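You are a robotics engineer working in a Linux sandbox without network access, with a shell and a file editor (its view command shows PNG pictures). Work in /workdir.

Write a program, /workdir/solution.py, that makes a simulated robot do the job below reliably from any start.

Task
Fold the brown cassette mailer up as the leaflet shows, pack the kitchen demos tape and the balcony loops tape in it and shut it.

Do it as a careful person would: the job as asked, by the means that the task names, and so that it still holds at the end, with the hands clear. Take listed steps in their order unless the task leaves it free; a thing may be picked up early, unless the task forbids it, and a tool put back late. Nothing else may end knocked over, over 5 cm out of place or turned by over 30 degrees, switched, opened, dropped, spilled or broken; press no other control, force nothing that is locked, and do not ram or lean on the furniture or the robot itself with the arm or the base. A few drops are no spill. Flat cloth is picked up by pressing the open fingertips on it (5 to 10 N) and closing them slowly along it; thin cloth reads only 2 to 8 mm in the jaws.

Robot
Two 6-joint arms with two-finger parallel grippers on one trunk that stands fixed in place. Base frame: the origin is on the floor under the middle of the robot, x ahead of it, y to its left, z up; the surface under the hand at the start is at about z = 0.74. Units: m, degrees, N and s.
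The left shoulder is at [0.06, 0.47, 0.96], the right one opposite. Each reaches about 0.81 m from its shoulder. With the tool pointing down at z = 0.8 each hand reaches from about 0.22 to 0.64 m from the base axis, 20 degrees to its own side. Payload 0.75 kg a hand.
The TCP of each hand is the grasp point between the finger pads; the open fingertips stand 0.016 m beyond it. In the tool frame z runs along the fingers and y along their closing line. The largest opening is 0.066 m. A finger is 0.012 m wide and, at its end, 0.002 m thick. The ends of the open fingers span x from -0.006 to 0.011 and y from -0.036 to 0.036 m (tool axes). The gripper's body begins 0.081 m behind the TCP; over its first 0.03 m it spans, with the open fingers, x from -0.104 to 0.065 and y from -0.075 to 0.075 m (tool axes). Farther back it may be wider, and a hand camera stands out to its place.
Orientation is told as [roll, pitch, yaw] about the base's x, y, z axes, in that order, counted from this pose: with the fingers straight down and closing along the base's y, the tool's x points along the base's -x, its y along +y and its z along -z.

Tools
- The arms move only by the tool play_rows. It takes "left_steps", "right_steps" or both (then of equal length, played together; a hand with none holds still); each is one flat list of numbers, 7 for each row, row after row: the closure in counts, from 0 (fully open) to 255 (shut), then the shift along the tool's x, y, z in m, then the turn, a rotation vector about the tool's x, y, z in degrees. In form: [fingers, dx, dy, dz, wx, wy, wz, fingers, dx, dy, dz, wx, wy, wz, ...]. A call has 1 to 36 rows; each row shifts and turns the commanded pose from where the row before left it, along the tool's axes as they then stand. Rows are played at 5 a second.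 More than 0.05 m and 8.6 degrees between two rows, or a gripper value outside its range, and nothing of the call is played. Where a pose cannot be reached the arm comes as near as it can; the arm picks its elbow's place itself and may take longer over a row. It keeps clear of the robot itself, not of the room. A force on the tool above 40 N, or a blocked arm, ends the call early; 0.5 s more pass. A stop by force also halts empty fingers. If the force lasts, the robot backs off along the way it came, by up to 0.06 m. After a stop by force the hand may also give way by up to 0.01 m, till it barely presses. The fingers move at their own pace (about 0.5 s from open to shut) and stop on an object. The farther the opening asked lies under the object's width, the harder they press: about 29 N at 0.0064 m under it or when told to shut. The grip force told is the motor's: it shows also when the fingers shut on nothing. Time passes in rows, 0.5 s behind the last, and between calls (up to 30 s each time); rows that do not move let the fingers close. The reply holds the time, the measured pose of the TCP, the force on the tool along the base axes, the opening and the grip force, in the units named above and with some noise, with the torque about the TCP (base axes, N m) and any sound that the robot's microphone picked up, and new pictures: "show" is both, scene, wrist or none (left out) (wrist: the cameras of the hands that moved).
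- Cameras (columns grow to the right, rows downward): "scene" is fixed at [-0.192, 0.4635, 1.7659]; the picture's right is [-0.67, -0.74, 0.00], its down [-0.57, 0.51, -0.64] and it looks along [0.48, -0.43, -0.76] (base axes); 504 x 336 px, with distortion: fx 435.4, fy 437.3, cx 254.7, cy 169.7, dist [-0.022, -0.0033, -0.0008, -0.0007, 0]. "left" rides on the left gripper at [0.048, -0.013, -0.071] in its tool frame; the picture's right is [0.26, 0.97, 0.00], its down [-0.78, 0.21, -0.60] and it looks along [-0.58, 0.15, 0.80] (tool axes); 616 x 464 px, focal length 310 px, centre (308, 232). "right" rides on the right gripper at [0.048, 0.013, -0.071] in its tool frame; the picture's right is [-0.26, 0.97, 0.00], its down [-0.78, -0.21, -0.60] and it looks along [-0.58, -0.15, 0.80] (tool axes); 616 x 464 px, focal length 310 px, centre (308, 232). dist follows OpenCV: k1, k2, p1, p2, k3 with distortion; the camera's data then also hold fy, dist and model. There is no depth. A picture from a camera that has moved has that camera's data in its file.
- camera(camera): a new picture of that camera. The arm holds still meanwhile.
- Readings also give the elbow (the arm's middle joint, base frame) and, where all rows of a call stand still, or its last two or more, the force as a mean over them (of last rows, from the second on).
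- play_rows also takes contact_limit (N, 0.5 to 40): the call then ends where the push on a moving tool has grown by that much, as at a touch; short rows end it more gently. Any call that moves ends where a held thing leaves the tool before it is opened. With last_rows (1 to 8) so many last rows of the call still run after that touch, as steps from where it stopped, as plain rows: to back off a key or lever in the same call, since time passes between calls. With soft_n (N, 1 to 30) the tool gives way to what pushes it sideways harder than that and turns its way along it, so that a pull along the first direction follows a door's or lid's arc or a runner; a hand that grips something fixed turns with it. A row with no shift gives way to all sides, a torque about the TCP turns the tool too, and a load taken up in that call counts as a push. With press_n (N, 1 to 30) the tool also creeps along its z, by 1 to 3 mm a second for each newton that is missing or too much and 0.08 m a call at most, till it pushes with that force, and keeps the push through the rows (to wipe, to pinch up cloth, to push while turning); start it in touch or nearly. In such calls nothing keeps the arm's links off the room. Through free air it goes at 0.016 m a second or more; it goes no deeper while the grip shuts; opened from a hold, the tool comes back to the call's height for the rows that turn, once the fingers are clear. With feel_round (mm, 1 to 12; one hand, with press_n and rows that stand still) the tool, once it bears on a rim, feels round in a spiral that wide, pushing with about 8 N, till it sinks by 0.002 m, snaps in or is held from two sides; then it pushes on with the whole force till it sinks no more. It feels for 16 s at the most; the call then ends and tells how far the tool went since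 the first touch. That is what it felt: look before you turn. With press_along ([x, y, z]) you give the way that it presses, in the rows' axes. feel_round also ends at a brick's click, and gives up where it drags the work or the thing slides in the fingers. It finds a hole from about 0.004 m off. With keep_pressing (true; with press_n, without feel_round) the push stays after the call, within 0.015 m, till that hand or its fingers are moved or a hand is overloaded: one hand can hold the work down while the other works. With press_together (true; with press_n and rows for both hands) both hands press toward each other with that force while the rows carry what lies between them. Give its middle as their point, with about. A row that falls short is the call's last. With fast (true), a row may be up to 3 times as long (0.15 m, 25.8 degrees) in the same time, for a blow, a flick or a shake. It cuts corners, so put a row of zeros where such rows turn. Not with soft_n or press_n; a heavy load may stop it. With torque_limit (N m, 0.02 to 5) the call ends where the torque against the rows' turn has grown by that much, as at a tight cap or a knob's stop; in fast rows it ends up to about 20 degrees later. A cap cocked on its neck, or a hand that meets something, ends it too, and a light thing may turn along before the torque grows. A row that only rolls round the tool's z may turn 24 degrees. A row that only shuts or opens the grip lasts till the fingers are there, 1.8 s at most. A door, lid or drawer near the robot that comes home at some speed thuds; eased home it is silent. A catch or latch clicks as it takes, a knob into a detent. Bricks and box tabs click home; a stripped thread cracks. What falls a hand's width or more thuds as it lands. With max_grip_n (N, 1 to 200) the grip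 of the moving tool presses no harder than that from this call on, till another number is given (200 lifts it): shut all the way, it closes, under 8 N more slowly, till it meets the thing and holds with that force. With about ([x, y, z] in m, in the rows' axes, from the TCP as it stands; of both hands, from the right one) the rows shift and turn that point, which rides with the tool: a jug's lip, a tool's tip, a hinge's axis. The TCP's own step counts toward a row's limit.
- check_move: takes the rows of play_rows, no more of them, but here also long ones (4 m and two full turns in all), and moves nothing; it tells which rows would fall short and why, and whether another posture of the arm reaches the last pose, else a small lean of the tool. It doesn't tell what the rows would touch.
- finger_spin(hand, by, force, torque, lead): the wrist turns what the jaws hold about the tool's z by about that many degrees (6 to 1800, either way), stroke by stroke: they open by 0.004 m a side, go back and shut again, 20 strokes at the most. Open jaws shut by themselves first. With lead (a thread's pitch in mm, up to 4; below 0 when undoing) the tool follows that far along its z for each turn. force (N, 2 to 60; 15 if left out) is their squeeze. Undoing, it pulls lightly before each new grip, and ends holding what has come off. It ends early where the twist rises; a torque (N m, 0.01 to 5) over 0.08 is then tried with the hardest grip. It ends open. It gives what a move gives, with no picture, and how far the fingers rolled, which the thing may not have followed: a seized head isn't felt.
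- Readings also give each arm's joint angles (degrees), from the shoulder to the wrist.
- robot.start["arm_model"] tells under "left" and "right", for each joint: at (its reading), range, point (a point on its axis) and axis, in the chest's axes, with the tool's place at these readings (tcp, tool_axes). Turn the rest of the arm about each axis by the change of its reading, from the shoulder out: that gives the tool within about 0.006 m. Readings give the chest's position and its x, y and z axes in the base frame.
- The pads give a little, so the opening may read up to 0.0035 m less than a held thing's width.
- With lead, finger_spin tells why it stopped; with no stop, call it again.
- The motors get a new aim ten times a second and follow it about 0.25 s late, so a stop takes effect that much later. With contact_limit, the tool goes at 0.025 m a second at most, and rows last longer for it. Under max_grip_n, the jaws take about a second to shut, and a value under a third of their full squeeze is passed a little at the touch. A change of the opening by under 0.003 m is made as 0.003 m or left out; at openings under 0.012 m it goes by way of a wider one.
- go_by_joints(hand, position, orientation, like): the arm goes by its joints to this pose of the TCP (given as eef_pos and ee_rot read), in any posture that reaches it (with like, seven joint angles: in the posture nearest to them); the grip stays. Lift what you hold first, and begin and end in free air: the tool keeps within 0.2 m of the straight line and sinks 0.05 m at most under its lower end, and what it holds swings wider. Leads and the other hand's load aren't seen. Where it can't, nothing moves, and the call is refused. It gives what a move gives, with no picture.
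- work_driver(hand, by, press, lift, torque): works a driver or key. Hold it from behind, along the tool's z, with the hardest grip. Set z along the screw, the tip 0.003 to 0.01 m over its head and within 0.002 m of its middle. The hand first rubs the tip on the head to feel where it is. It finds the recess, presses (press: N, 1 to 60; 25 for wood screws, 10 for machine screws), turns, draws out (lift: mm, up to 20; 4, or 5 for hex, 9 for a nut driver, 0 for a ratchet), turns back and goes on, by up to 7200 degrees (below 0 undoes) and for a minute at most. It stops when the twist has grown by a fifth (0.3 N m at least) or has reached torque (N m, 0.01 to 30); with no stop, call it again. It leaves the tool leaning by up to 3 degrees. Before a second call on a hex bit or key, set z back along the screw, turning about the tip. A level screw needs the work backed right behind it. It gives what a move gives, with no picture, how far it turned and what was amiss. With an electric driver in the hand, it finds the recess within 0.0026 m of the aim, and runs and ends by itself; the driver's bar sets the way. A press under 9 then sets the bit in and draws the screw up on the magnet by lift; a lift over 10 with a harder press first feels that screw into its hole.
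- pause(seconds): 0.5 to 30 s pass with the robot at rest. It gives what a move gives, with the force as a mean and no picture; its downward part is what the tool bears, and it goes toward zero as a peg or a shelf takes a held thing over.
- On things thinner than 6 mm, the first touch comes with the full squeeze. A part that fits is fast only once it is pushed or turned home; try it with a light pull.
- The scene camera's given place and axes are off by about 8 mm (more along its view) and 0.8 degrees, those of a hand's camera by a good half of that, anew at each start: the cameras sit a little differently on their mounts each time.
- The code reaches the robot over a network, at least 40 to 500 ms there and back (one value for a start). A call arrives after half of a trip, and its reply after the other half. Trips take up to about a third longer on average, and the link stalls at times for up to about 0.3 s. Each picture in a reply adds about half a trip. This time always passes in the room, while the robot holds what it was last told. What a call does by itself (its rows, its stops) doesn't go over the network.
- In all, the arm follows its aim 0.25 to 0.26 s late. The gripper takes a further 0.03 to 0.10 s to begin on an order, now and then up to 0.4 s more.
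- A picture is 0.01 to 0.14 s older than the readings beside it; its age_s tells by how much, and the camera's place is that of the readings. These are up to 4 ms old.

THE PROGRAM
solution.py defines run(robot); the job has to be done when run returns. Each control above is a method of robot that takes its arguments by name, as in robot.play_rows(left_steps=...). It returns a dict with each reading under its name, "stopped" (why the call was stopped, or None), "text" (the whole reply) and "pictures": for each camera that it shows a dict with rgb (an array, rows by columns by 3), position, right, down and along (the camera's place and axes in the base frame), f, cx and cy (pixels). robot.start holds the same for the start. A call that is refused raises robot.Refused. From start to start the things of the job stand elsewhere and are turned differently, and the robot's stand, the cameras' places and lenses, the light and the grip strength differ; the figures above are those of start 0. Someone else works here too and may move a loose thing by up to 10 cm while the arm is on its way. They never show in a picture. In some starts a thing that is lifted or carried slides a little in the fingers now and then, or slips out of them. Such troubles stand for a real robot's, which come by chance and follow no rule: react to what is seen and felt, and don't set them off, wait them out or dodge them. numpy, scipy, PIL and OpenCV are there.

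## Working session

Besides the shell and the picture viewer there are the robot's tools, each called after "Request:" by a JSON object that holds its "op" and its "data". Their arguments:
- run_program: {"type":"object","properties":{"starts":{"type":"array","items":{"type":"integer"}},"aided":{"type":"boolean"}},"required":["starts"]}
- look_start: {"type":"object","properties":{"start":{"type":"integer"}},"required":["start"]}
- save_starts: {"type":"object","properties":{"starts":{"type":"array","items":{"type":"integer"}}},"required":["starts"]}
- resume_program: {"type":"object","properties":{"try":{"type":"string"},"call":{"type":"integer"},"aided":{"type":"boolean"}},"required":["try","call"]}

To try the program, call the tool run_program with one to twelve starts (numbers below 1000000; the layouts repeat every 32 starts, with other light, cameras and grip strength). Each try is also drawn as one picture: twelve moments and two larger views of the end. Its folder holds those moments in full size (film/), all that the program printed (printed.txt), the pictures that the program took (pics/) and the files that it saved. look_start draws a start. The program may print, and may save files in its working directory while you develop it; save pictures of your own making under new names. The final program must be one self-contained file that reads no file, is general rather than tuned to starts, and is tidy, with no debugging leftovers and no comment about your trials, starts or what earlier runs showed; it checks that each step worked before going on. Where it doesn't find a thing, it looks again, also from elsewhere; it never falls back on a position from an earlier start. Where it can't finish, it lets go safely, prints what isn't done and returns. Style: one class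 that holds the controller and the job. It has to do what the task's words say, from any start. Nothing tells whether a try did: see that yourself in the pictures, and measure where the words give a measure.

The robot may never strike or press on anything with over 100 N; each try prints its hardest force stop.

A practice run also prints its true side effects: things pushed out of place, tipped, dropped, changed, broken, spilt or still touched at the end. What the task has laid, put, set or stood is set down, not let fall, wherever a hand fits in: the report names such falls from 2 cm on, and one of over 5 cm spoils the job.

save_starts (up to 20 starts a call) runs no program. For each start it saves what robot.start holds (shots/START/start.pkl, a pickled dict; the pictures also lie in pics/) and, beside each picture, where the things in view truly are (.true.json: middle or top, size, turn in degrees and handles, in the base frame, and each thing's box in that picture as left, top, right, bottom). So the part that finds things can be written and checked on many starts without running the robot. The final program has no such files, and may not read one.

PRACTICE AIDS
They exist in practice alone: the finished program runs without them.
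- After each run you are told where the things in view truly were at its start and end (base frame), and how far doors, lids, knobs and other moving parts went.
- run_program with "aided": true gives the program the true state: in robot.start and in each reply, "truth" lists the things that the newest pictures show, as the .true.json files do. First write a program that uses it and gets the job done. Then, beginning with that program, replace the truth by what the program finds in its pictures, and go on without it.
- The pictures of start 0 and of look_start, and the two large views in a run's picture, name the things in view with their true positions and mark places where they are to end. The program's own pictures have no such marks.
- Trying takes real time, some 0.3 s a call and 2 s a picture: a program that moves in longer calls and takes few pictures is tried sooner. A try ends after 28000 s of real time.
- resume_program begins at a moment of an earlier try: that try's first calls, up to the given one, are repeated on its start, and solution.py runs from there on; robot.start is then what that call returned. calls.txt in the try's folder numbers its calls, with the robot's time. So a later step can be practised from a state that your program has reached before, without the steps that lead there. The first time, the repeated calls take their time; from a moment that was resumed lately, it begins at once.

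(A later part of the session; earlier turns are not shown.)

```bash
cd /workdir; cat src/a_plan.py src/b_ctl.py
```

```text
# ---------------------------------------------------------------- the plan

TRIES = 10
# Places of the mailer (x, y, yaw in the robot's frame) at which the hands reach the work of each stage.
BACK_STATION = (312, 215, 0)
FRONT_STATION = (415, 225, -14)
EAR_STATION = (345, 195, -6)
RIGHT_STATION = (338, 125, -5)
BOX_STATION = (360, 112, -10)
# Postures of a hand as (yaw, fore, out): for the calibration views, and at the start and end of a sweep.
SURVEY = [(15, 0, 0), (0, 20, 25), (-25, -15, 30), (-45, 10, -10), (-70, 20, 15), (-90, -15, 10), (-110, 5, 35),
          (-135, -10, -5), (-160, 15, 20), (-180, -15, 15), (-150, 0, 40), (-100, 15, 30), (-60, 0, 35), (-10, 5, 40)]
EAR_POSTURES = {"left front ear": ((30, -10, 35), (0, 8, 41)), "left back ear": ((-70, 0, 48), (-5, 22, 43)),
                "right front ear": ((-52, 6, 22), (-100, -2, 44)), "right back ear": ((-55, 30, 24), (-16, 25, 33))}
WING_POSTURES = {"left": ((60, -28, 50), (56, 15, 62)), "right": ((-89, -29, 43), (-57, 6, 60))}
# While rolling a side: the finger's x, and the courses of the hand's out, fore and yaw.
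SIDE_POSTURES = {"left": (-12, (30, 15, 10), (-10, -3), (50, 0)), "right": (-6, (48, 25, 13), (-3, 7), (52, 0))}


class MailerPacker:
    """The controller of both arms, and the job."""

    def __init__(self, robot):
        self.robot = robot
        self.reply = robot.start
        self.box = np.eye(4)
        self.angles = dict.fromkeys(PANELS, 0.)
        self.packed = []
        self.heard = ""
        self.arms = {}
        for h in SIGN:
            picture = robot.start["pictures"][h]
            u, _, v = np.linalg.svd(np.c_[picture["right"], picture["down"], picture["along"]])
            self.arms[h] = SimpleNamespace(
                base=np.eye(4), zero=np.zeros(6), tool=np.eye(4),
                mount=inv(self.reading(h)) @ pose(1000 * np.array(picture["position"]), u @ v),
                goal=self.joints(h), command=self.reading(h), drifted=True, opening=OPEN,
                way=np.zeros(6), bias=np.zeros(6), wrench=np.zeros(6))

    # ------------------------------------------------------------ moving

    def call(self, tool, **arguments):
        try:
            self.reply = getattr(self.robot, tool)(**arguments)
        except self.robot.Refused as refusal:
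            raise Setback(f"the robot refused a move: {refusal}") from refusal
        self.heard += str(self.reply.get("heard", ""))

    def reading(self, h):
        axes = Rotation.from_euler("xyz", self.reply[f"{h}_ee_rot"], degrees=True).as_matrix()
        return pose(1000 * np.array(self.reply[f"{h}_eef_pos"]), axes) @ DOWN

    def joints(self, h):
        return inverse(h, self.reading(h), np.radians(np.delete(self.reply[f"{h}_joint angles"], 2)))

    def width(self, h):
        return 1000 * self.reply[f"{h}_width"]

    def tcp(self, h, q):
        """Where the TCP truly is at these joint readings, in the robot's frame."""
        arm = self.arms[h]
        return arm.base @ forward(h, q + arm.zero) @ arm.tool

    def tip(self, h, q):
        return inv(self.box) @ self.tcp(h, q) @ TIP

    def goal(self, h):
        return self.tip(h, self.arms[h].goal)

    def solve(self, h, T, near=None, flipped=False):
        arm = self.arms[h]
        return inverse(h, inv(arm.base) @ self.box @ T @ inv(arm.tool @ TIP), near, flipped) - arm.zero

    def command(self, h, q):
        """Make q the arm's goal and return the TCP pose that has to be commanded for it."""
        arm = self.arms[h]
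        arm.way = np.clip(arm.way + (q - arm.goal) / np.radians(.08), -1, 1)
        arm.goal = q
        arm.command = forward(h, q + lead(h, q, arm.way, arm.wrench) + arm.bias)
        return arm.command

    def play(self, paths, **options):
        """Play equally long lists of (pose, opening), one for each moving hand."""
        solved = {}
        for h, path in paths.items():
            q, solved[h] = self.arms[h].goal, []
            for T, _ in path:
                q = self.solve(h, T, q)
                if not in_range(q):
                    raise Setback(f"the {h} arm would pass a joint's limit")
                solved[h].append(q)
        rows, source = {h: [] for h in paths}, []
        for i in range(len(path)):
            legs = {h: (self.arms[h].command, self.command(h, solved[h][i])) for h in paths}
            count = max(steps_between(A, B, 45, 8.3) for A, B in legs.values())
            source += [i] * count
            for h, (A, B) in legs.items():
                self.arms[h].opening = opening = paths[h][i][1]
                for k in range(count):
                    step = twist(inv(between(A, B, k / count)) @ between(A, B, (k + 1) / count))
                    rows[h].append([np.clip(255 * (1 - opening / OPEN), 0, 255), *step[:3] / 1000, *step[3:]])
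        for first in range(0, len(source), 36):
            self.call("play_rows", **{f"{h}_steps": np.ravel(rows[h][first:first + 36]).tolist() for h in paths},
                      **options)
            stop = self.reply["stopped"] or next((key for key in self.reply if "out of reach" in key), None)
            if stop:
                held = {h: [(self.goal(h), arm.opening)] * len(path) for h, arm in self.arms.items()}
                self.take_stock()
                if "left the tool" not in stop:
                    raise Setback(stop)
                row = min(first + int(re.search(r"in row (\d+)", stop).group(1)), len(source) - 1)
                return self.play({h: rest[source[row]:] for h, rest in {**held, **paths}.items()}, **options)

    def take_stock(self):
        """A stop has reset the commands of both arms to where they then were."""
        for h, arm in self.arms.items():
            arm.goal, arm.drifted = self.joints(h), True
            arm.command = forward(h, arm.goal + lead(h, arm.goal, np.zeros(6), np.zeros(6)) / 2)

    def track(self, keys, step=25, angle=6, hold=0, **options):
        """Move the hands together in straight legs through their lists of (pose, opening)."""
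        paths = {h: [(self.goal(h), self.arms[h].opening)] for h in keys}
        for leg in zip(*keys.values()):
            count = max(steps_between(paths[h][-1][0], T, step, angle) for h, (T, _) in zip(keys, leg))
            for h, (T, opening) in zip(keys, leg):
                start, was = paths[h][-1]
                paths[h] += [(between(start, T, k / count), was + (opening - was) * k / count)
                             for k in range(1, count + 1)]
        self.play({h: path[1:] + path[-1:] * hold for h, path in paths.items()}, **options)

    def move(self, h, *poses, opening=None, **options):
        """Move one hand through poses; with none, it stays where it is."""
        if opening is not None:
            self.arms[h].opening = opening
        self.track({h: [(T, self.arms[h].opening) for T in poses or [self.goal(h)]]}, **options)

    def swing(self, h, T, opening=None, flipped=False, angle=7):
        """Move a hand through free air by its joints."""
        arm = self.arms[h]
        arm.bias = np.zeros(6)
        arm.opening = arm.opening if opening is None else opening
        q = self.solve(h, T, flipped=flipped)
        if flipped or arm.goal[4] < 0 or arm.drifted:
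            command = self.command(h, q)
            self.call("go_by_joints", hand=h, position=(command[:3, 3] / 1000).tolist(),
                      orientation=Rotation.from_matrix((command @ DOWN)[:3, :3]).as_euler("xyz", degrees=True).tolist(),
                      like=np.insert(np.degrees(q), 2, 0).tolist())
            arm.drifted = False
            if self.reply["stopped"]:
                self.take_stock()
                raise Setback(self.reply["stopped"])
        count = int(np.degrees(abs(q - arm.goal)).max() / 12) + 1
        while True:
            poses = [self.tip(h, between_joints) for between_joints in np.linspace(arm.goal, q, count + 1)]
            if all(steps_between(A, B, 35, angle) == 1 for A, B in zip(poses, poses[1:])):
                return self.play({h: [(T, arm.opening) for T in poses[1:]]})
            count += 1

    def settle(self, h):
        """Correct the command until the hand stands within a millimetre of its goal."""
        arm = self.arms[h]
        for _ in range(4):
            q = self.joints(h)
            if norm((self.goal(h) - self.tip(h, q))[:3, 3]) < 1:
                return
            error = arm.goal - q
            arm.bias += np.where(np.sign(error) * arm.way > .9, .8, .4) * error
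            arm.way = np.where(abs(error) > np.radians(.1), np.sign(error), arm.way)
            self.move(h, hold=1)

    def approach(self, h, *poses, **options):
        self.move(h, *poses, hold=1, **options)
        self.settle(h)

    def press(self, h, down, finger=0, fore=0):
        """From the next move on, push with these forces (N), through one fingertip or both."""
        arm = self.arms[h]
        force = self.box[:3, :3] @ [-fore, 0, -down]
        lever = self.tcp(h, arm.goal)[:3, :3] @ (TIP[:3, 3] + [0, 34 * finger, 0])
        arm.wrench = np.r_[force, np.cross(lever, force)]

    def check_grip(self, h, what, least, most):
        if not least <= self.width(h) <= most:
            raise Setback(f"the {h} hand does not hold {what}: it is {self.width(h):.1f} mm open")

    def let_go(self):
        """Open both hands where they are and draw them out along their fingers."""
        for h in SIGN:
            self.press(h, 0)
            if self.goal(h)[2, 3] < 220:
                self.move(h, opening=min(max(self.width(h) + 14, 22), OPEN), hold=2, max_grip_n=200)
                for T in (back(self.goal(h), 45), shift(0, 20 * SIGN[h], 40) @ back(self.goal(h), 70)):
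                    try:
                        self.move(h, T, step=15)
                    except Setback:
                        continue

    # ------------------------------------------------------------ seeing

    def view(self, h, picture=None):
        if picture is None:
            self.call("camera", camera=h)
            picture = self.reply["pictures"][h]
        view = SimpleNamespace(hand=h, joints=self.joints(h), opening=self.width(h), focal=picture["f"],
                               centre=np.array([picture["cx"], picture["cy"]]))
        view.camera = self.tcp(h, view.joints) @ self.arms[h].mount
        read_colours(view, picture["rgb"])
        return view

    def go_to_lookout(self, h):
        """Bring a hand to its own side of the mailer, high up, with its camera on it."""
        x, y = self.box[:2, 3]
        point = (np.clip(x - 10, 290, 400), y + 135) if h == "left" else (np.clip(x - 10, 290, 330), min(y - 135, 0))
        self.swing(h, inv(self.box) @ aim(h, (*point, TABLE + 255), -90, 0, 20), OPEN)

    def search_box(self, views, angles):
        """The mailer's rough place anywhere on the table."""
        bodies = solids(np.eye(4), angles)

        def score(x):
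            return overlap(views, "card", [body @ place(*x).T for body in bodies])

        grid = [(x, y, yaw) for x in range(230, 500, 35) for y in range(-110, 340, 35) for yaw in range(-48, 49, 16)]
        found = [climb(score, x, (16, 16, 8)) for x in sorted(grid, key=score)[-4:]]
        return place(*max(found, key=lambda item: item[1])[0])

    def fit_box(self, views, box, changed):
        """Fit the mailer's place and angles, from a place near by and for any angle of the changed creases."""
        angles = dict(self.angles)
        for _ in range(2):
            bodies = solids(np.eye(4), angles)
            x, _ = climb(lambda x: overlap(views, "card", [body @ place(*x).T for body in bodies]),
                         (*box[:2, 3], yaw_of(box)), (8, 8, 4), 3)
            box = place(*x)
            for name in changed:
                angles[name] = max(range(0, 121, 4), key=lambda a: overlap(
                    views, "card", solids(box, {**angles, name: a})) - .3 * abs(a - self.angles[name]))
        slack = {name: 12 if name in changed else 3 for name in PANELS if name in changed or angles[name]}
        return fit_outline(views, box, angles, (20, 20, 10), (1.2, 1.2, 1.2, .25, .25, .25), slack, (9, 5, 3))

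    def locate(self, views, changed):
        fit = self.fit_box(views, self.box, changed)
        if fit.quality < .7:
            fit = max(fit, self.fit_box(views, self.search_box(views, self.angles), changed), key=lambda f: f.quality)
        return fit

    def look(self, changed=()):
        """Measure the mailer's place and angles with both hand cameras."""
        for h in sorted(SIGN, key=lambda h: self.goal(h)[2, 3]):
            self.go_to_lookout(h)
        fit = self.locate([self.view(h) for h in SIGN], changed)
        if fit.quality < .5 or norm((fit.box - self.box)[:3, 3]) > 40:
            self.box = fit.box
            for h in SIGN:
                self.go_to_lookout(h)
                self.move(h, shift(-15, 25 * SIGN[h], 15) @ self.goal(h), hold=1)
            fit = self.locate([self.view(h) for h in SIGN], changed)
        if fit.quality < .4:
            raise Setback("the mailer is not to be seen")
        self.box, self.angles = fit.box, fit.angles

    def survey(self, h):
        """Pictures of the flat blank from many postures of one arm."""
        self.swing(OTHER[h], inv(self.box) @ aim(OTHER[h], (300, -400 * SIGN[h], 1010)))
        views, heights = [], (130, 170, 120, 190, 150)
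        for i, (yaw, fore, out) in enumerate(SURVEY):
            T = aim(h, (0, 0, 0), yaw, fore, out)
            gaze, height = T[:3, :3] @ [-.33, .15 * SIGN[h], 1], heights[i % len(heights)]
            target = (self.box @ [25, 35 * SIGN[h], 0, 1])[:3]
            camera = target + gaze / gaze[2] * (height + 85)
            T[:3, 3] = camera - T[:3, :3] @ (self.arms[h].mount - TIP)[:3, 3]
            T[0, 3] = np.clip(T[0, 3], 280, 460)
            try:
                q = self.solve(h, inv(self.box) @ T)
            except Setback:
                continue
            if in_range(q, 8) and q[4] > .35 and q[2] > .55 and len(views) < 10:
                self.swing(h, inv(self.box) @ T, (OPEN, 50, OPEN, 35, OPEN, 20)[len(views) % 6])
                self.move(h, hold=1)
                views.append(self.view(h))
        return views

    def calibrate(self):
        """Find each arm's joint errors and its camera's mount, with the flat blank as the target."""
        self.box = self.search_box([self.view(h, self.robot.start["pictures"][h]) for h in SIGN], self.angles)
        for _ in range(3):
            for h in SIGN:
                self.go_to_lookout(h)
            self.box = self.search_box([self.view(h) for h in SIGN], self.angles)
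            views = self.survey("left") + self.survey("right")
            if self.adjust(views):
                return
        raise Setback("the cameras could not be calibrated on the blank")

    def adjust(self, views):
        """Fit both arms and the blank's place to the views; tell whether they agree."""
        for h, arm in self.arms.items():
            arm.mount = fit_mount([view for view in views if view.hand == h], arm.mount)
        bodies, good = solids(np.eye(4), self.angles), []
        for view in views:
            view.camera = self.tcp(view.hand, view.joints) @ self.arms[view.hand].mount
            x, _ = climb(lambda x: overlap([view], "card", [body @ place(*x).T for body in bodies]),
                         (*self.box[:2, 3], yaw_of(self.box)), (16, 16, 6))
            fit = fit_outline([view], place(*x), self.angles, [1e-3] * 3, (30, 30, 30, 6, 6, 6), {}, (16, 8, 4, 3))
            if fit.quality > .6 and fit.hits > 80:
                view.seen = inv(fit.box) @ fit.cameras[0]
                spread = 2.25 * inv(fit.information[3:, 3:]) + np.diag([.3] * 3 + [.06] * 3) ** 2
                view.weight = np.linalg.cholesky(inv(spread)).T
                good.append(view)
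        slack, rough = np.r_[np.tile([3] * 6 + [3] * 3 + [.17] * 3 + [2, 2, 1], 2), 50, 50, 20], self.box

        def apply(x):
            x = x * slack
            for arm, part in zip(self.arms.values(), (x[:15], x[15:30])):
                arm.zero, arm.tool, arm.base = np.radians(part[:6]), from_twist(part[6:12]), shift(*part[12:])
            self.box = rough @ shift(*x[30:32]) @ turn(z=x[32])

        def residuals(x):
            apply(x)
            return np.concatenate([view.weight @ twist(inv(self.box @ view.seen) @ self.tcp(view.hand, view.joints)
                                                       @ self.arms[view.hand].mount) for view in good] + [x])

        if min(sum(view.hand == h for view in good) for h in SIGN) < 5:
            return False
        result = least_squares(residuals, np.zeros(33), loss="soft_l1", f_scale=2)
        self.misfit = np.sqrt(np.mean(result.fun[:-33] ** 2))
        apply(result.x * (self.misfit < 2.5))
        return self.misfit < 2.5
```

```bash
cd /workdir; cat src/c_job.py
```

```text
    # ------------------------------------------------------------ the flat blank and the long walls

    def offset_from(self, station):
        """How far the mailer is from a place: the distance, with 2 mm counted for each degree."""
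        error = twist(inv(place(*station)) @ self.box)
        return np.hypot(norm(error[:2]), 2 * error[5])

    def drag(self, station):
        """Slide the blank toward a place under two fingertips: sideways first, away from the tapes."""
        h, goal = "left", place(*station)
        if station[1] - self.box[1, 3] > 30:
            goal = place(min(station[0], self.box[0, 3]), station[1], yaw_of(self.box))
        T = aim(h, (-10, 45, 2.5) if self.angles["back"] < 20 else (-72, 30, 2.5))
        self.swing(h, up(T, 70), OPEN)
        self.approach(h, up(T, 4))
        self.move(h, T, step=2)
        self.press(h, 14)
        self.move(h, hold=1)
        self.move(h, inv(self.box) @ goal @ T, step=6, angle=2, hold=1)
        self.press(h, 0)
        self.box = between(self.box, goal, .85)
        self.move(h, up(self.goal(h), 6), up(self.goal(h), 90))

    def lift_ear(self, wall):
        """Pin the wall under one fingertip and curl its left ear up with the other, so that it can be gripped."""
        h, ear, length = "left", f"left {wall} ear", 46.8
        rest = max(self.angles[ear], 0)
        top, squeeze = (34, 6) if rest < 6 else (60, 7)
        inset = 64 - length * cos(rest)

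        def pinned(tilt, z, opening=OPEN):
            return by_finger(shift(76 if wall == "back" else -76, 80 - inset, z) @ turn(x=tilt) @ DOWN, opening, -1)

        rise, run = length * sin(top), inset + length * cos(top)
        span = np.hypot(rise, run)
        tilt = np.degrees(np.arctan2(rise, run) - np.arcsin(.6 * length * sin(rest) / span))
        self.swing(h, pinned(-1.7, 70), OPEN)
        self.approach(h, pinned(-1.7, 6))
        self.move(h, pinned(-1.7, 2.5), step=2)
        self.press(h, 25, -1)
        self.move(h, hold=1)
        self.move(h, opening=span - 4, hold=2, max_grip_n=squeeze)
        self.move(h, *[pinned(a, 2.5, 64 + (span - 64) * (a / tilt) ** 2)
                       for a in np.linspace(2, tilt, int(tilt / 4) + 1)], hold=1)
        self.press(h, 0)
        self.move(h, pinned(tilt, 5, span))
        self.move(h, pinned(tilt, 5) @ shift(y=2), opening=OPEN, hold=1, max_grip_n=200)
        self.angles[ear] = max(rest, .6 * (top - 14))
        self.move(h, back(self.goal(h), 30), up(back(self.goal(h), 30), 70))

    def carry(self, h, station):
        """Carry the mailer, just clear of the table, in the hand that holds it."""
        start, goal = self.goal(h), place(*station)
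        end = inv(self.box) @ goal @ start
        self.move(h, up(start, 4), up(end, 4), end, step=12, angle=3, hold=1)
        self.box = goal

    def fold_wall(self, wall, station, next_station):
        """Bend the back or front wall well past upright by its left ear, then carry the mailer on by it."""
        h, ear = "left", f"left {wall} ear"
        if self.offset_from(station) > 22 and self.angles[wall] < 20:
            return self.drag(station)
        if self.angles[ear] < 20 and self.angles[wall] < 20:
            return self.lift_ear(wall)
        x, heading, ear_angles = (76, 239, (54, 37, -5, -22)) if wall == "back" else (-76, -43, (56, 35, 0, -20))

        def grip(angle, ear_angle=None):
            ear_angle = np.interp(angle, (0, 45, 90, 130), ear_angles) if ear_angle is None else ear_angle
            return clamp(ear, {wall: angle, ear: ear_angle}, x, 106, heading, -1)

        now = self.angles[wall]
        T = pose(spot(ear, self.angles, x, 106, 3.5), grip(now)[:3, :3])
        self.swing(h, up(back(T, 35), 130 if wall == "back" else 80), 28, flipped=wall == "back")
        self.approach(h, back(T, 35))
        self.move(h, T, step=8, hold=1)
        self.move(h, *[between(T, grip(now), t) for t in (.01, .2, .5, 1)], opening=0, hold=1)
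        self.check_grip(h, "the ear", 1, 5)
        self.move(h, *[grip(a) for a in (5, 20, 45, 60, 75, 90, 110, 120, 134) if a > now], angle=4)
        self.angles.update({wall: 79, ear: 0})
        self.check_grip(h, "the ear", 1, 5)
        self.call("pause", seconds=30)
        self.move(h, grip(110), grip(90), grip(82, 0), angle=5)
        self.carry(h, next_station)
        self.move(h, opening=24, hold=2)
        self.move(h, back(self.goal(h), 15), up(back(self.goal(h), 30), 50), up(back(self.goal(h), 30), 170))

    # ------------------------------------------------------------ ears and sides

    def front_grip(self, h, angle=88):
        y, lean, face = (27, 29, -1) if h == "left" else (19, 36, 1)
        return clamp("front", {"front": angle}, -76, SIGN[h] * y, -SIGN[h] * lean, SIGN[h] * face)

    def hold_front(self, h, station):
        """Take the front wall, set it upright and hold the mailer down by it at the given place."""
        T = self.front_grip(h, self.angles["front"])
        self.swing(h, up(back(T, 60), 40), 30)
        self.approach(h, back(T, 45))
        self.move(h, T, step=12, hold=1)
        self.move(h, opening=0, hold=2)
        self.check_grip(h, "the front wall", 1, 5)
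        if self.offset_from(station) > 15:
            self.carry(h, station)
        self.move(h, self.front_grip(h), angle=3)
        self.press(h, 8)
        self.move(h, hold=1)

    def release_front(self, h):
        T = self.front_grip(h, 80)
        self.press(h, 0)
        self.move(h, T, angle=3)
        self.move(h, opening=25, hold=2)
        self.move(h, back(T, 50), up(back(T, 70), 80))

    def sweep_ear(self, h, wall):
        """Push an ear round with the closed fingertips, far enough for it to stay square."""
        ear, wall_angle = f"{h} {wall} ear", 88 if wall == "front" else self.angles["back"]
        first, last = np.array(EAR_POSTURES[ear])

        def behind(angle, gap=5):
            point = spot(ear, {wall: wall_angle, ear: angle}, 84.5 if wall == "back" else -84.5, 117 * SIGN[h], -gap)
            return aim(h, point, *first + (last - first) * np.clip(angle / 142, 0, 1))

        now = min(self.angles[ear], 60)
        self.swing(h, up(back(behind(now, 22), 70), 30), 0)
        self.move(h, back(behind(now, 22), 50), behind(now, 22), step=15, hold=1)
        self.move(h, *[behind(a) for a in (now, 15, 30, 50, 70, 90, 110, 125, 142) if a >= now], step=8, hold=1)
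        self.angles[ear] = 82
        self.call("pause", seconds=30)
        self.move(h, *[behind(a) for a in (125, 105, 85, 70)], step=8)
        self.move(h, back(behind(65), 40), up(back(behind(65), 80), 40))

    def ears_in(self, h):
        return min(self.angles[f"{h} {wall} ear"] for wall in ("front", "back")) > 68

    def fold_ears(self, h):
        self.stand_by(h)
        self.hold_front(OTHER[h], EAR_STATION)
        for wall in ("front", "back"):
            if self.angles[f"{h} {wall} ear"] <= 68:
                self.sweep_ear(h, wall)
        self.stand_by(h)
        self.release_front(OTHER[h])

    def stand_by(self, h):
        self.swing(h, inv(self.box) @ aim(h, (330, self.box[1, 3] + 260 if h == "left" else -250, 1000)))

    def under_side(self, h, total, opening=0, lean=0, gap=0):
        """The pose in which one finger bears on a side's last panel when its creases add up to total."""
        x, outs, fores, yaws = SIDE_POSTURES[h]
        progress = np.interp(total, (0, 75, 138, 207), (0, .3, .7, 1))
        out = np.interp(total, (0, 75, 138, 180, 207, 240, 270), (*outs, outs[-1], 10, 3, 0)) + lean
        slant = np.clip(112 - out - total, 0, 90)
        y = 203 - np.interp(total, (80, 138, 180, 228, 270), (26, 18, 13, 7, 1)) * cos(slant)
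        gap += 1 + 26 * sin(slant) + min(3, .3 * slant)
        point = spot(f"{h} inner", side_angles(h, total), x, SIGN[h] * y, -gap)
        T = aim(h, point, 180 + np.interp(progress, (0, 1), yaws), np.interp(progress, (0, 1), fores), out)
        return by_finger(T, opening, SIGN[h])

    def scoop_side(self, h, grip, tilt):
        """Tip the mailer up by the other hand's grip, get under the side, and set the mailer down again."""
        holder, s = OTHER[h], SIGN[h]
        now = np.clip(self.angles[f"{h} outer"], 0, 60)

        def tipped(k):
            return turn(x=s * tilt * k, about=(0, -83.3 * s, 0))

        self.press(holder, 0)
        self.move(holder, *[tipped(k) @ grip for k in (.25, .5, .75, 1)], step=10, angle=3)
        T = tipped(1) @ self.under_side(h, now, 0, tilt + now, 6)
        self.swing(h, shift(0, 40 * s, 78) @ T, 0)
        self.move(h, shift(0, 40 * s, 18) @ T, T, step=15, hold=1)
        self.press(holder, 9)
        shares = np.linspace(1, 0, 7)
        self.track({holder: [(tipped(k) @ grip, 0) for k in shares],
                    h: [(tipped(k) @ self.under_side(h, 75 + (now - 75) * k, 0, (tilt + now) * k), 0)
                        for k in shares]}, step=8, angle=4)
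        self.angles.update(side_angles(h, 75))

    def raise_right_side(self):
        """Crease the right side so that it stays half up, then bring the mailer within the right hand's reach."""
        h = "right"
        self.stand_by(h)
        if self.angles["right outer"] < 30:
            self.hold_front("left", EAR_STATION)
            self.scoop_side(h, self.front_grip("left"), 25)
            self.move(h, *[self.under_side(h, total) for total in (95, 115, 130)], step=6, angle=4, hold=2)
            self.call("pause", seconds=20)
            self.move(h, *[self.under_side(h, total) for total in (115, 95, 75, 55)], step=10, angle=4)
            self.angles.update({"right outer": 48, "right top": 10, "right inner": 0})
            self.move(h, up(back(self.goal(h), 40), 40))
            self.stand_by(h)
            self.press("left", 0)
            self.carry("left", RIGHT_STATION)
        else:
            self.hold_front("left", RIGHT_STATION)
        self.release_front("left")

    def square_walls(self):
        """Press the left hand's fingertips on both left ears and draw the front and back wall upright by them."""
        h = "left"

        def on_ears(k):
            angles = {wall: self.angles[wall] + k * (91 - self.angles[wall]) for wall in WALLS_UP}
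            angles.update({"left front ear": 82, "left back ear": 80})
            a, b = spot("left front ear", angles, -97, 119, 1.5), spot("left back ear", angles, 97, 119, 1.5)
            return aim(h, (a + b) / 2, 90, 0, 50) @ shift(8.4, 0, 10), b[0] - a[0] - 12

        T, opening = on_ears(0)
        self.swing(h, up(back(T, 40), 50), opening)
        self.approach(h, up(T, 10))
        self.move(h, T, step=4)
        self.press(h, 8)
        self.move(h, hold=1, max_grip_n=10)
        self.track({h: [on_ears(k / 6) for k in range(1, 7)]}, step=8, angle=4, hold=3)
        self.angles.update(WALLS_UP)

    def roll_over(self, h, *totals):
        openings = np.interp(totals, (95, 115, 138, 160, 180, 195, 207, 218, 228), (0, 20, 50, 60, 63, 63, 60, 52, 44))
        self.track({h: [(self.under_side(h, total, w), w) for total, w in zip(totals, openings)]},
                   step=5, angle=4, hold=1)

    def close_side(self, h):
        """Roll the inner wall down, squeeze it to the outer one and push its tabs into their slots."""
        s = SIGN[h]

        def astride(opening, z):
            T = self.under_side(h, 270, 10)
            T[1:3, 3] = s * (84.8 - opening / 2), z
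            return T

        self.roll_over(h, 195, 207, 218, 228)
        self.press(h, 10, s)
        self.track({h: [(astride(42, 12), 42), (astride(40, 3.5), 40)]}, step=3, angle=4, hold=2)
        self.press(h, 0)
        self.track({h: [(astride(w, 4), w) for w in (39, 34, 29, 24, 20, 16, 12, 8, 4)] + [(astride(6, 4), 0)]},
                   step=8, angle=4, hold=3)
        self.check_grip(h, "the side wall", 7, 12)
        self.angles.update({**side_angles(h, 270), f"{h} front ear": 90, f"{h} back ear": 90})
        self.move(h, astride(10, 4), opening=16, hold=2)
        self.move(h, astride(10, 18))
        self.move(h, opening=0, hold=6, max_grip_n=11)
        self.press(h, 26)
        self.move(h, astride(10, 4), step=3, hold=3)
        self.press(h, 0)
        self.move(h, opening=22, hold=3, max_grip_n=200)
        self.move(h, astride(10, 90))

    def seat_side(self, h):
        """Press on the top of a side wall, so that its tabs are fully home."""
        T, aside = aim(h, (-15, 77.5 * SIGN[h], 62), 90, 10), shift(-40, 50 * SIGN[h], 40)
        self.move(h, aside @ self.goal(h), opening=0)
        self.swing(h, aside @ T)
        self.approach(h, up(T, 8))
        self.move(h, T, step=3)
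        self.press(h, 24)
        self.move(h, hold=3)
        self.press(h, 0)
        self.move(h, up(T, 15), aside @ T)

    def side_done(self, h):
        return self.angles[f"{h} outer"] > 82 and self.angles[f"{h} top"] > 70

    def fold_right_side(self):
        h = "right"
        if self.angles["right outer"] < 30 or self.offset_from(RIGHT_STATION) > 20:
            return self.raise_right_side()
        self.stand_by(h)
        self.square_walls()
        T = self.under_side(h, self.angles["right outer"] + 9, gap=10)
        self.swing(h, up(back(T, 40), 40), 0)
        self.move(h, back(T, 40), T, step=15)
        self.roll_over(h, 75, 95, 115, 138, 160, 180)
        self.close_side(h)
        self.press("left", 0)
        self.move("left", up(self.goal("left"), 15), up(back(self.goal("left"), 50), 50), max_grip_n=200)
        self.seat_side(h)

    def hold_side(self, station):
        """Take the finished right wall in the right hand, and the mailer by it to the given place."""
        h = "right"
        T = aim(h, (-5, -80, 38), 0, 35)
        self.swing(h, shift(-20, -100, 80) @ T, 35)
        self.approach(h, up(T, 35))
        self.move(h, T, step=12)
        self.move(h, opening=0, hold=2)
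        self.check_grip(h, "the side wall", 7, 12)
        if self.offset_from(station) > 10:
            self.carry(h, station)
        return T

    def release_side(self):
        T = back(self.goal("right"), 45)
        self.press("right", 0)
        self.move("right", opening=30, hold=1)
        self.move("right", T, shift(0, -70, 20) @ T)

    def fold_left_side(self):
        h = "left"
        self.stand_by(h)
        self.scoop_side(h, self.hold_side(BOX_STATION), 15)
        self.roll_over(h, 75, 95, 115, 138, 160, 180)
        self.release_side()
        self.close_side(h)
        self.seat_side(h)

    def bring_back(self):
        """Put the standing box back to where both hands reach it."""
        self.stand_by("left")
        self.hold_side(BOX_STATION)
        self.release_side()

    # ------------------------------------------------------------ tapes

    def fit_tape(self, views, colour, guesses):
        """The best pose of a tape on its long edge (robot's frame), and the share of it that shows its colour."""
        def body(x):
            return [cuboid(place(*x) @ shift(z=53), TAPE - [0, 0, 18])]

        def score(x):
            return overlap(views, colour, body(x))

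        x, best = max((climb(score, x, (8, 8, 8), 5) for x in sorted(guesses, key=score)[-3:]), key=lambda r: r[1])
        area = sum(silhouette(view, view.camera, body(x), view.marks[colour].shape, .5).sum() for view in views)
        return place(*x) @ shift(z=44), .5 + best / (2 * area + 1)

    def find_tape(self, name):
        """Find a tape from high up, then measure it from two sides."""
        h, colour = "right", TAPES[name]
        grid = [(x, y, yaw) for x in range(240, 580, 25) for y in range(-460, 20, 15) for yaw in (-40, -13, 13, 40)]
        for point in ((310, -200, 1020), (300, -330, 1020), (260, -90, 1020)):
            self.swing(h, inv(self.box) @ aim(h, point), OPEN)
            tape, share = self.fit_tape([self.view(h)], colour, grid)
            if share < .45:
                continue
            views = []
            for yaw, fore, out in ((0, 5, 0), (-50, 0, 25)):
                self.swing(h, inv(self.box) @ pose(tape[:3, 3]) @ back(aim(h, (-25, -10, 0), yaw, fore, out), 135))
                views.append(self.view(h))
            tape, share = self.fit_tape(views, colour, [(*tape[:2, 3], yaw_of(tape) + d) for d in (-15, 0, 15)])
            if share > .45:
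                return tape
        raise Setback(f"the {name} is not to be seen")

    def pack_tape(self, name):
        """Stand a tape on its edge in the box, leaning forward, and let it down flat on the lower finger."""
        h, floor = "right", CARD + TAPE[1] * len(self.packed)
        if self.offset_from(BOX_STATION) > 25:
            return self.bring_back()
        self.stand_by("left")
        grip = aim(h, (0, 0, 22), 0, 18)
        T = inv(self.box) @ self.find_tape(name) @ grip
        self.swing(h, up(T, 80), 40)
        self.approach(h, up(T, 25))
        self.move(h, T, step=10)
        self.move(h, opening=0, hold=2)
        self.check_grip(h, f"the {name}", 13, 20)

        def leaning(angle, height=0):
            return shift(36, 0, floor + height) @ turn(y=angle - 90) @ turn(z=90) @ shift(0, -8.5, 35) @ grip

        def under_rim(angle, pitch, depth, opening):
            point = (36 - 70 * cos(angle) + depth * cos(pitch) + opening / 2 * sin(pitch), 0,
                     floor + 70 * sin(angle) - depth * sin(pitch) + opening / 2 * cos(pitch))
            return pose(point, leaning(pitch)[:3, :3]), opening

        self.move(h, up(T, 85), step=15)
        self.check_grip(h, f"the {name}", 13, 20)
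        self.swing(h, shift(-50, -240, 110) @ leaning(58), angle=5)
        self.approach(h, shift(-40, -100, 90) @ leaning(55), shift(-20, 0, 75) @ leaning(53), leaning(52, 45),
                      leaning(50, 8), step=15)
        self.check_grip(h, f"the {name}", 13, 20)
        self.move(h, leaning(49, -1), step=3, hold=1)
        self.track({h: [under_rim(49, 49, 13, 17), under_rim(49, 50, 13, 26)]}, step=8, angle=4, hold=1)
        self.track({h: [under_rim(42, 60, 11, 26), under_rim(35, 70, 9, 24), under_rim(30, 78, 7, 24)]},
                   step=4, angle=4, hold=1)
        self.track({h: [under_rim(28, 79, 0, 24), under_rim(28, 78, -8, 24)]}, step=3, angle=4, hold=1)
        T = back(self.goal(h), 60)
        self.move(h, T, shift(-50, -20, 45) @ T, shift(-50, -120, 60) @ T)
        self.packed.append(name)

    # ------------------------------------------------------------ the lid

    def crease_flap(self):
        h = "left"
        if self.offset_from(BOX_STATION) > 25:
            return self.bring_back()

        def grip(angle):
            return clamp("flap", {**WALLS_UP, "lid": self.angles["lid"], "flap": angle}, 240, 36, -118, 1)

        now = self.angles["flap"]
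        self.stand_by("right")
        self.swing(h, up(back(grip(now), 70), 20), 30)
        self.approach(h, back(grip(now), 45))
        self.move(h, grip(now), step=12, hold=1)
        self.move(h, opening=0, hold=2)
        self.check_grip(h, "the tuck flap", 1, 5)
        self.press(h, 10)
        self.move(h, hold=1)
        self.move(h, *[grip(a) for a in (15, 30, 45, 60, 75, 90, 110, 132) if a > now], angle=4, hold=1)
        self.angles["flap"] = 76
        self.call("pause", seconds=30)
        self.move(h, grip(110), grip(90), grip(76), angle=4)
        self.press(h, 0)
        self.move(h, opening=20, hold=2)
        self.move(h, back(grip(76), 50), up(back(grip(76), 80), 40))

    def crease_wing(self, h):
        """Hold the front wall in the other hand and push a wing round until it stays square to the lid."""
        holder, wing, s = OTHER[h], f"{h} wing", SIGN[h]
        y, lean, face, duck = (-22, 8, -1, 22) if holder == "left" else (27, 38, 1, 0)
        T = clamp("front", WALLS_UP, -91, -s * y, s * lean, -s * face)
        way_in = [back(pose(T[:3, 3], (turn(y=-k * duck) @ T)[:3, :3]), distance)
                  for distance, k in ((60, 1), (32, 1), (10, 1), (0, .6), (0, 0))]
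        way_in[0] = shift(-20, -40 * s, 20) @ way_in[0]
        first, last = np.array(WING_POSTURES[h])

        def behind(angle, gap=4):
            lid = self.angles["lid"] + np.interp(angle, (0, 20, 60, 140), (0, 6, 6, -3))
            point = spot(wing, {**WALLS_UP, "lid": lid, wing: angle}, 155.5, 110 * s, -gap)
            return aim(h, point, *first + (last - first) * min(angle / 140, 1) + [0, max(angle - 135, 0) / 2, 0])

        self.stand_by(h)
        self.swing(holder, way_in[0], 30)
        self.approach(holder, way_in[1])
        self.move(holder, *way_in[2:], step=10, hold=1)
        self.move(holder, opening=0, hold=2)
        self.check_grip(holder, "the front wall", 1, 5)
        self.press(holder, 10)
        self.move(holder, hold=1)
        now = np.clip(self.angles[wing], 0, 70)
        self.swing(h, up(back(behind(now, 20), 60), 20), 0)
        self.move(h, back(behind(now, 20), 40), behind(now, 20), step=15, hold=1)
        self.move(h, *[behind(a) for a in (now, 15, 30, 50, 70, 90, 110, 125, 140, 155, 166) if a >= now],
                  step=8, hold=1)
        self.angles[wing] = 94
        self.call("pause", seconds=30)
        self.move(h, *[behind(a) for a in (140, 120, 100, 80, 62)], step=8)
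        self.move(h, back(behind(60), 40), up(back(behind(60), 80), 40))
        self.press(holder, 0)
        self.move(holder, opening=26, hold=2)
        self.move(holder, *way_in[-2::-1], step=15)

    def shut_lid(self):
        """Straddle the corner of lid and flap, bring it down with the flap squeezed in, and press the lid home."""
        h, now = "left", self.angles["lid"]

        def leaning(point, fore):
            return pose(point) @ turn(y=-fore) @ turn(x=-15) @ turn(z=-90) @ DOWN

        def astride(lid):
            flap = np.interp(lid - now, (0, 15), (self.angles["flap"], np.interp(lid, (15, 35, 54, 66, 70),
                                                                                 (86, 92, 116, 116, 110))))
            angles = {**WALLS_UP, "lid": lid, "flap": flap}
            a, b = spot("flap", angles, 244, 0), spot("lid", angles, 212 - np.interp(lid, (0, 8, 50), (8, 12, 28)), 0)
            return leaning((a + b) / 2, np.degrees(np.arctan2(b[2] - a[2], b[0] - a[0]))), norm(b - a)

        def on_lid(lid, opening, fore):
            return by_finger(leaning(spot("lid", {**WALLS_UP, "lid": lid}, 184, 0), fore), opening, 1), opening

        T, opening = astride(now)
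        self.stand_by("right")
        self.swing(h, shift(0, 10, 40) @ T, opening + 8)
        self.approach(h, up(T, 10))
        self.move(h, T, step=3)
        self.press(h, 4, fore=1)
        self.track({h: [astride(a) for a in (now + 4, 15, 22, 28, 35, 42, 48, 54, 58, 62, 66, 70) if a >= now + 4]},
                   step=4, angle=4, hold=1)
        self.track({h: [on_lid(71, 44, 28), on_lid(76, 56, 22)]}, step=4, angle=4, hold=1)
        self.press(h, 10, 1)
        self.track({h: [on_lid(a, 62, 15) for a in (80, 84, 87, 90)]}, step=4, angle=4, hold=2)
        self.press(h, 16, 1)
        self.move(h, hold=4)
        self.angles.update(lid=90, flap=90)
        self.call("pause", seconds=10)
        self.press(h, 0)
        self.move(h, up(self.goal(h), 100))

    # ------------------------------------------------------------ the job

    def stages(self):
        """The job in order: what is to be done, its test, the step toward it, and the creases that this changes."""
        def at_least(panel, angle):
            return lambda: self.angles[panel] > angle

        for wall, stations in (("back", (BACK_STATION, FRONT_STATION)), ("front", (FRONT_STATION, EAR_STATION))):
            yield (f"{wall} wall up", at_least(wall, 66), partial(self.fold_wall, wall, *stations),
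                   (wall, f"left {wall} ear"))
        for h in SIGN:
            yield (f"{h} ears in", partial(self.ears_in, h), partial(self.fold_ears, h),
                   ("back", "front", f"{h} back ear", f"{h} front ear"))
        for h, step in (("right", self.fold_right_side), ("left", self.fold_left_side)):
            yield f"{h} side wall rolled", partial(self.side_done, h), step, [f"{h} {part}" for part in SIDE_PARTS]
        for name in TAPES:
            yield f"{name} packed", lambda name=name: name in self.packed, partial(self.pack_tape, name), ()
        yield "tuck flap bent", at_least("flap", 65), self.crease_flap, ("flap",)
        for h in SIGN:
            yield f"{h} wing bent", at_least(f"{h} wing", 86), partial(self.crease_wing, h), ("lid", f"{h} wing")
        yield "lid shut", at_least("lid", 86), self.shut_lid, ("lid", "flap")

    def attain(self, done, step, changed):
        """Repeat a step, and look after each, until its test holds."""
        for _ in range(TRIES):
            if done():
                return
            try:
                step()
            except Setback as setback:
                print(f"Setback: {setback}")
                self.let_go()
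            self.look(changed)
        if not done():
            raise Setback("it did not work in several tries")

    def run(self):
        stages = list(self.stages())
        try:
            self.calibrate()
            self.look()
            while stages:
                self.attain(*stages[0][1:])
                stages.pop(0)
            print("Done: both tapes are packed and the mailer is shut.")
        except Setback as setback:
            print(f"Stopped: {setback}. Not done: {', '.join(stage[0] for stage in stages)}.")
            self.let_go()


def run(robot):
    MailerPacker(robot).run()
```

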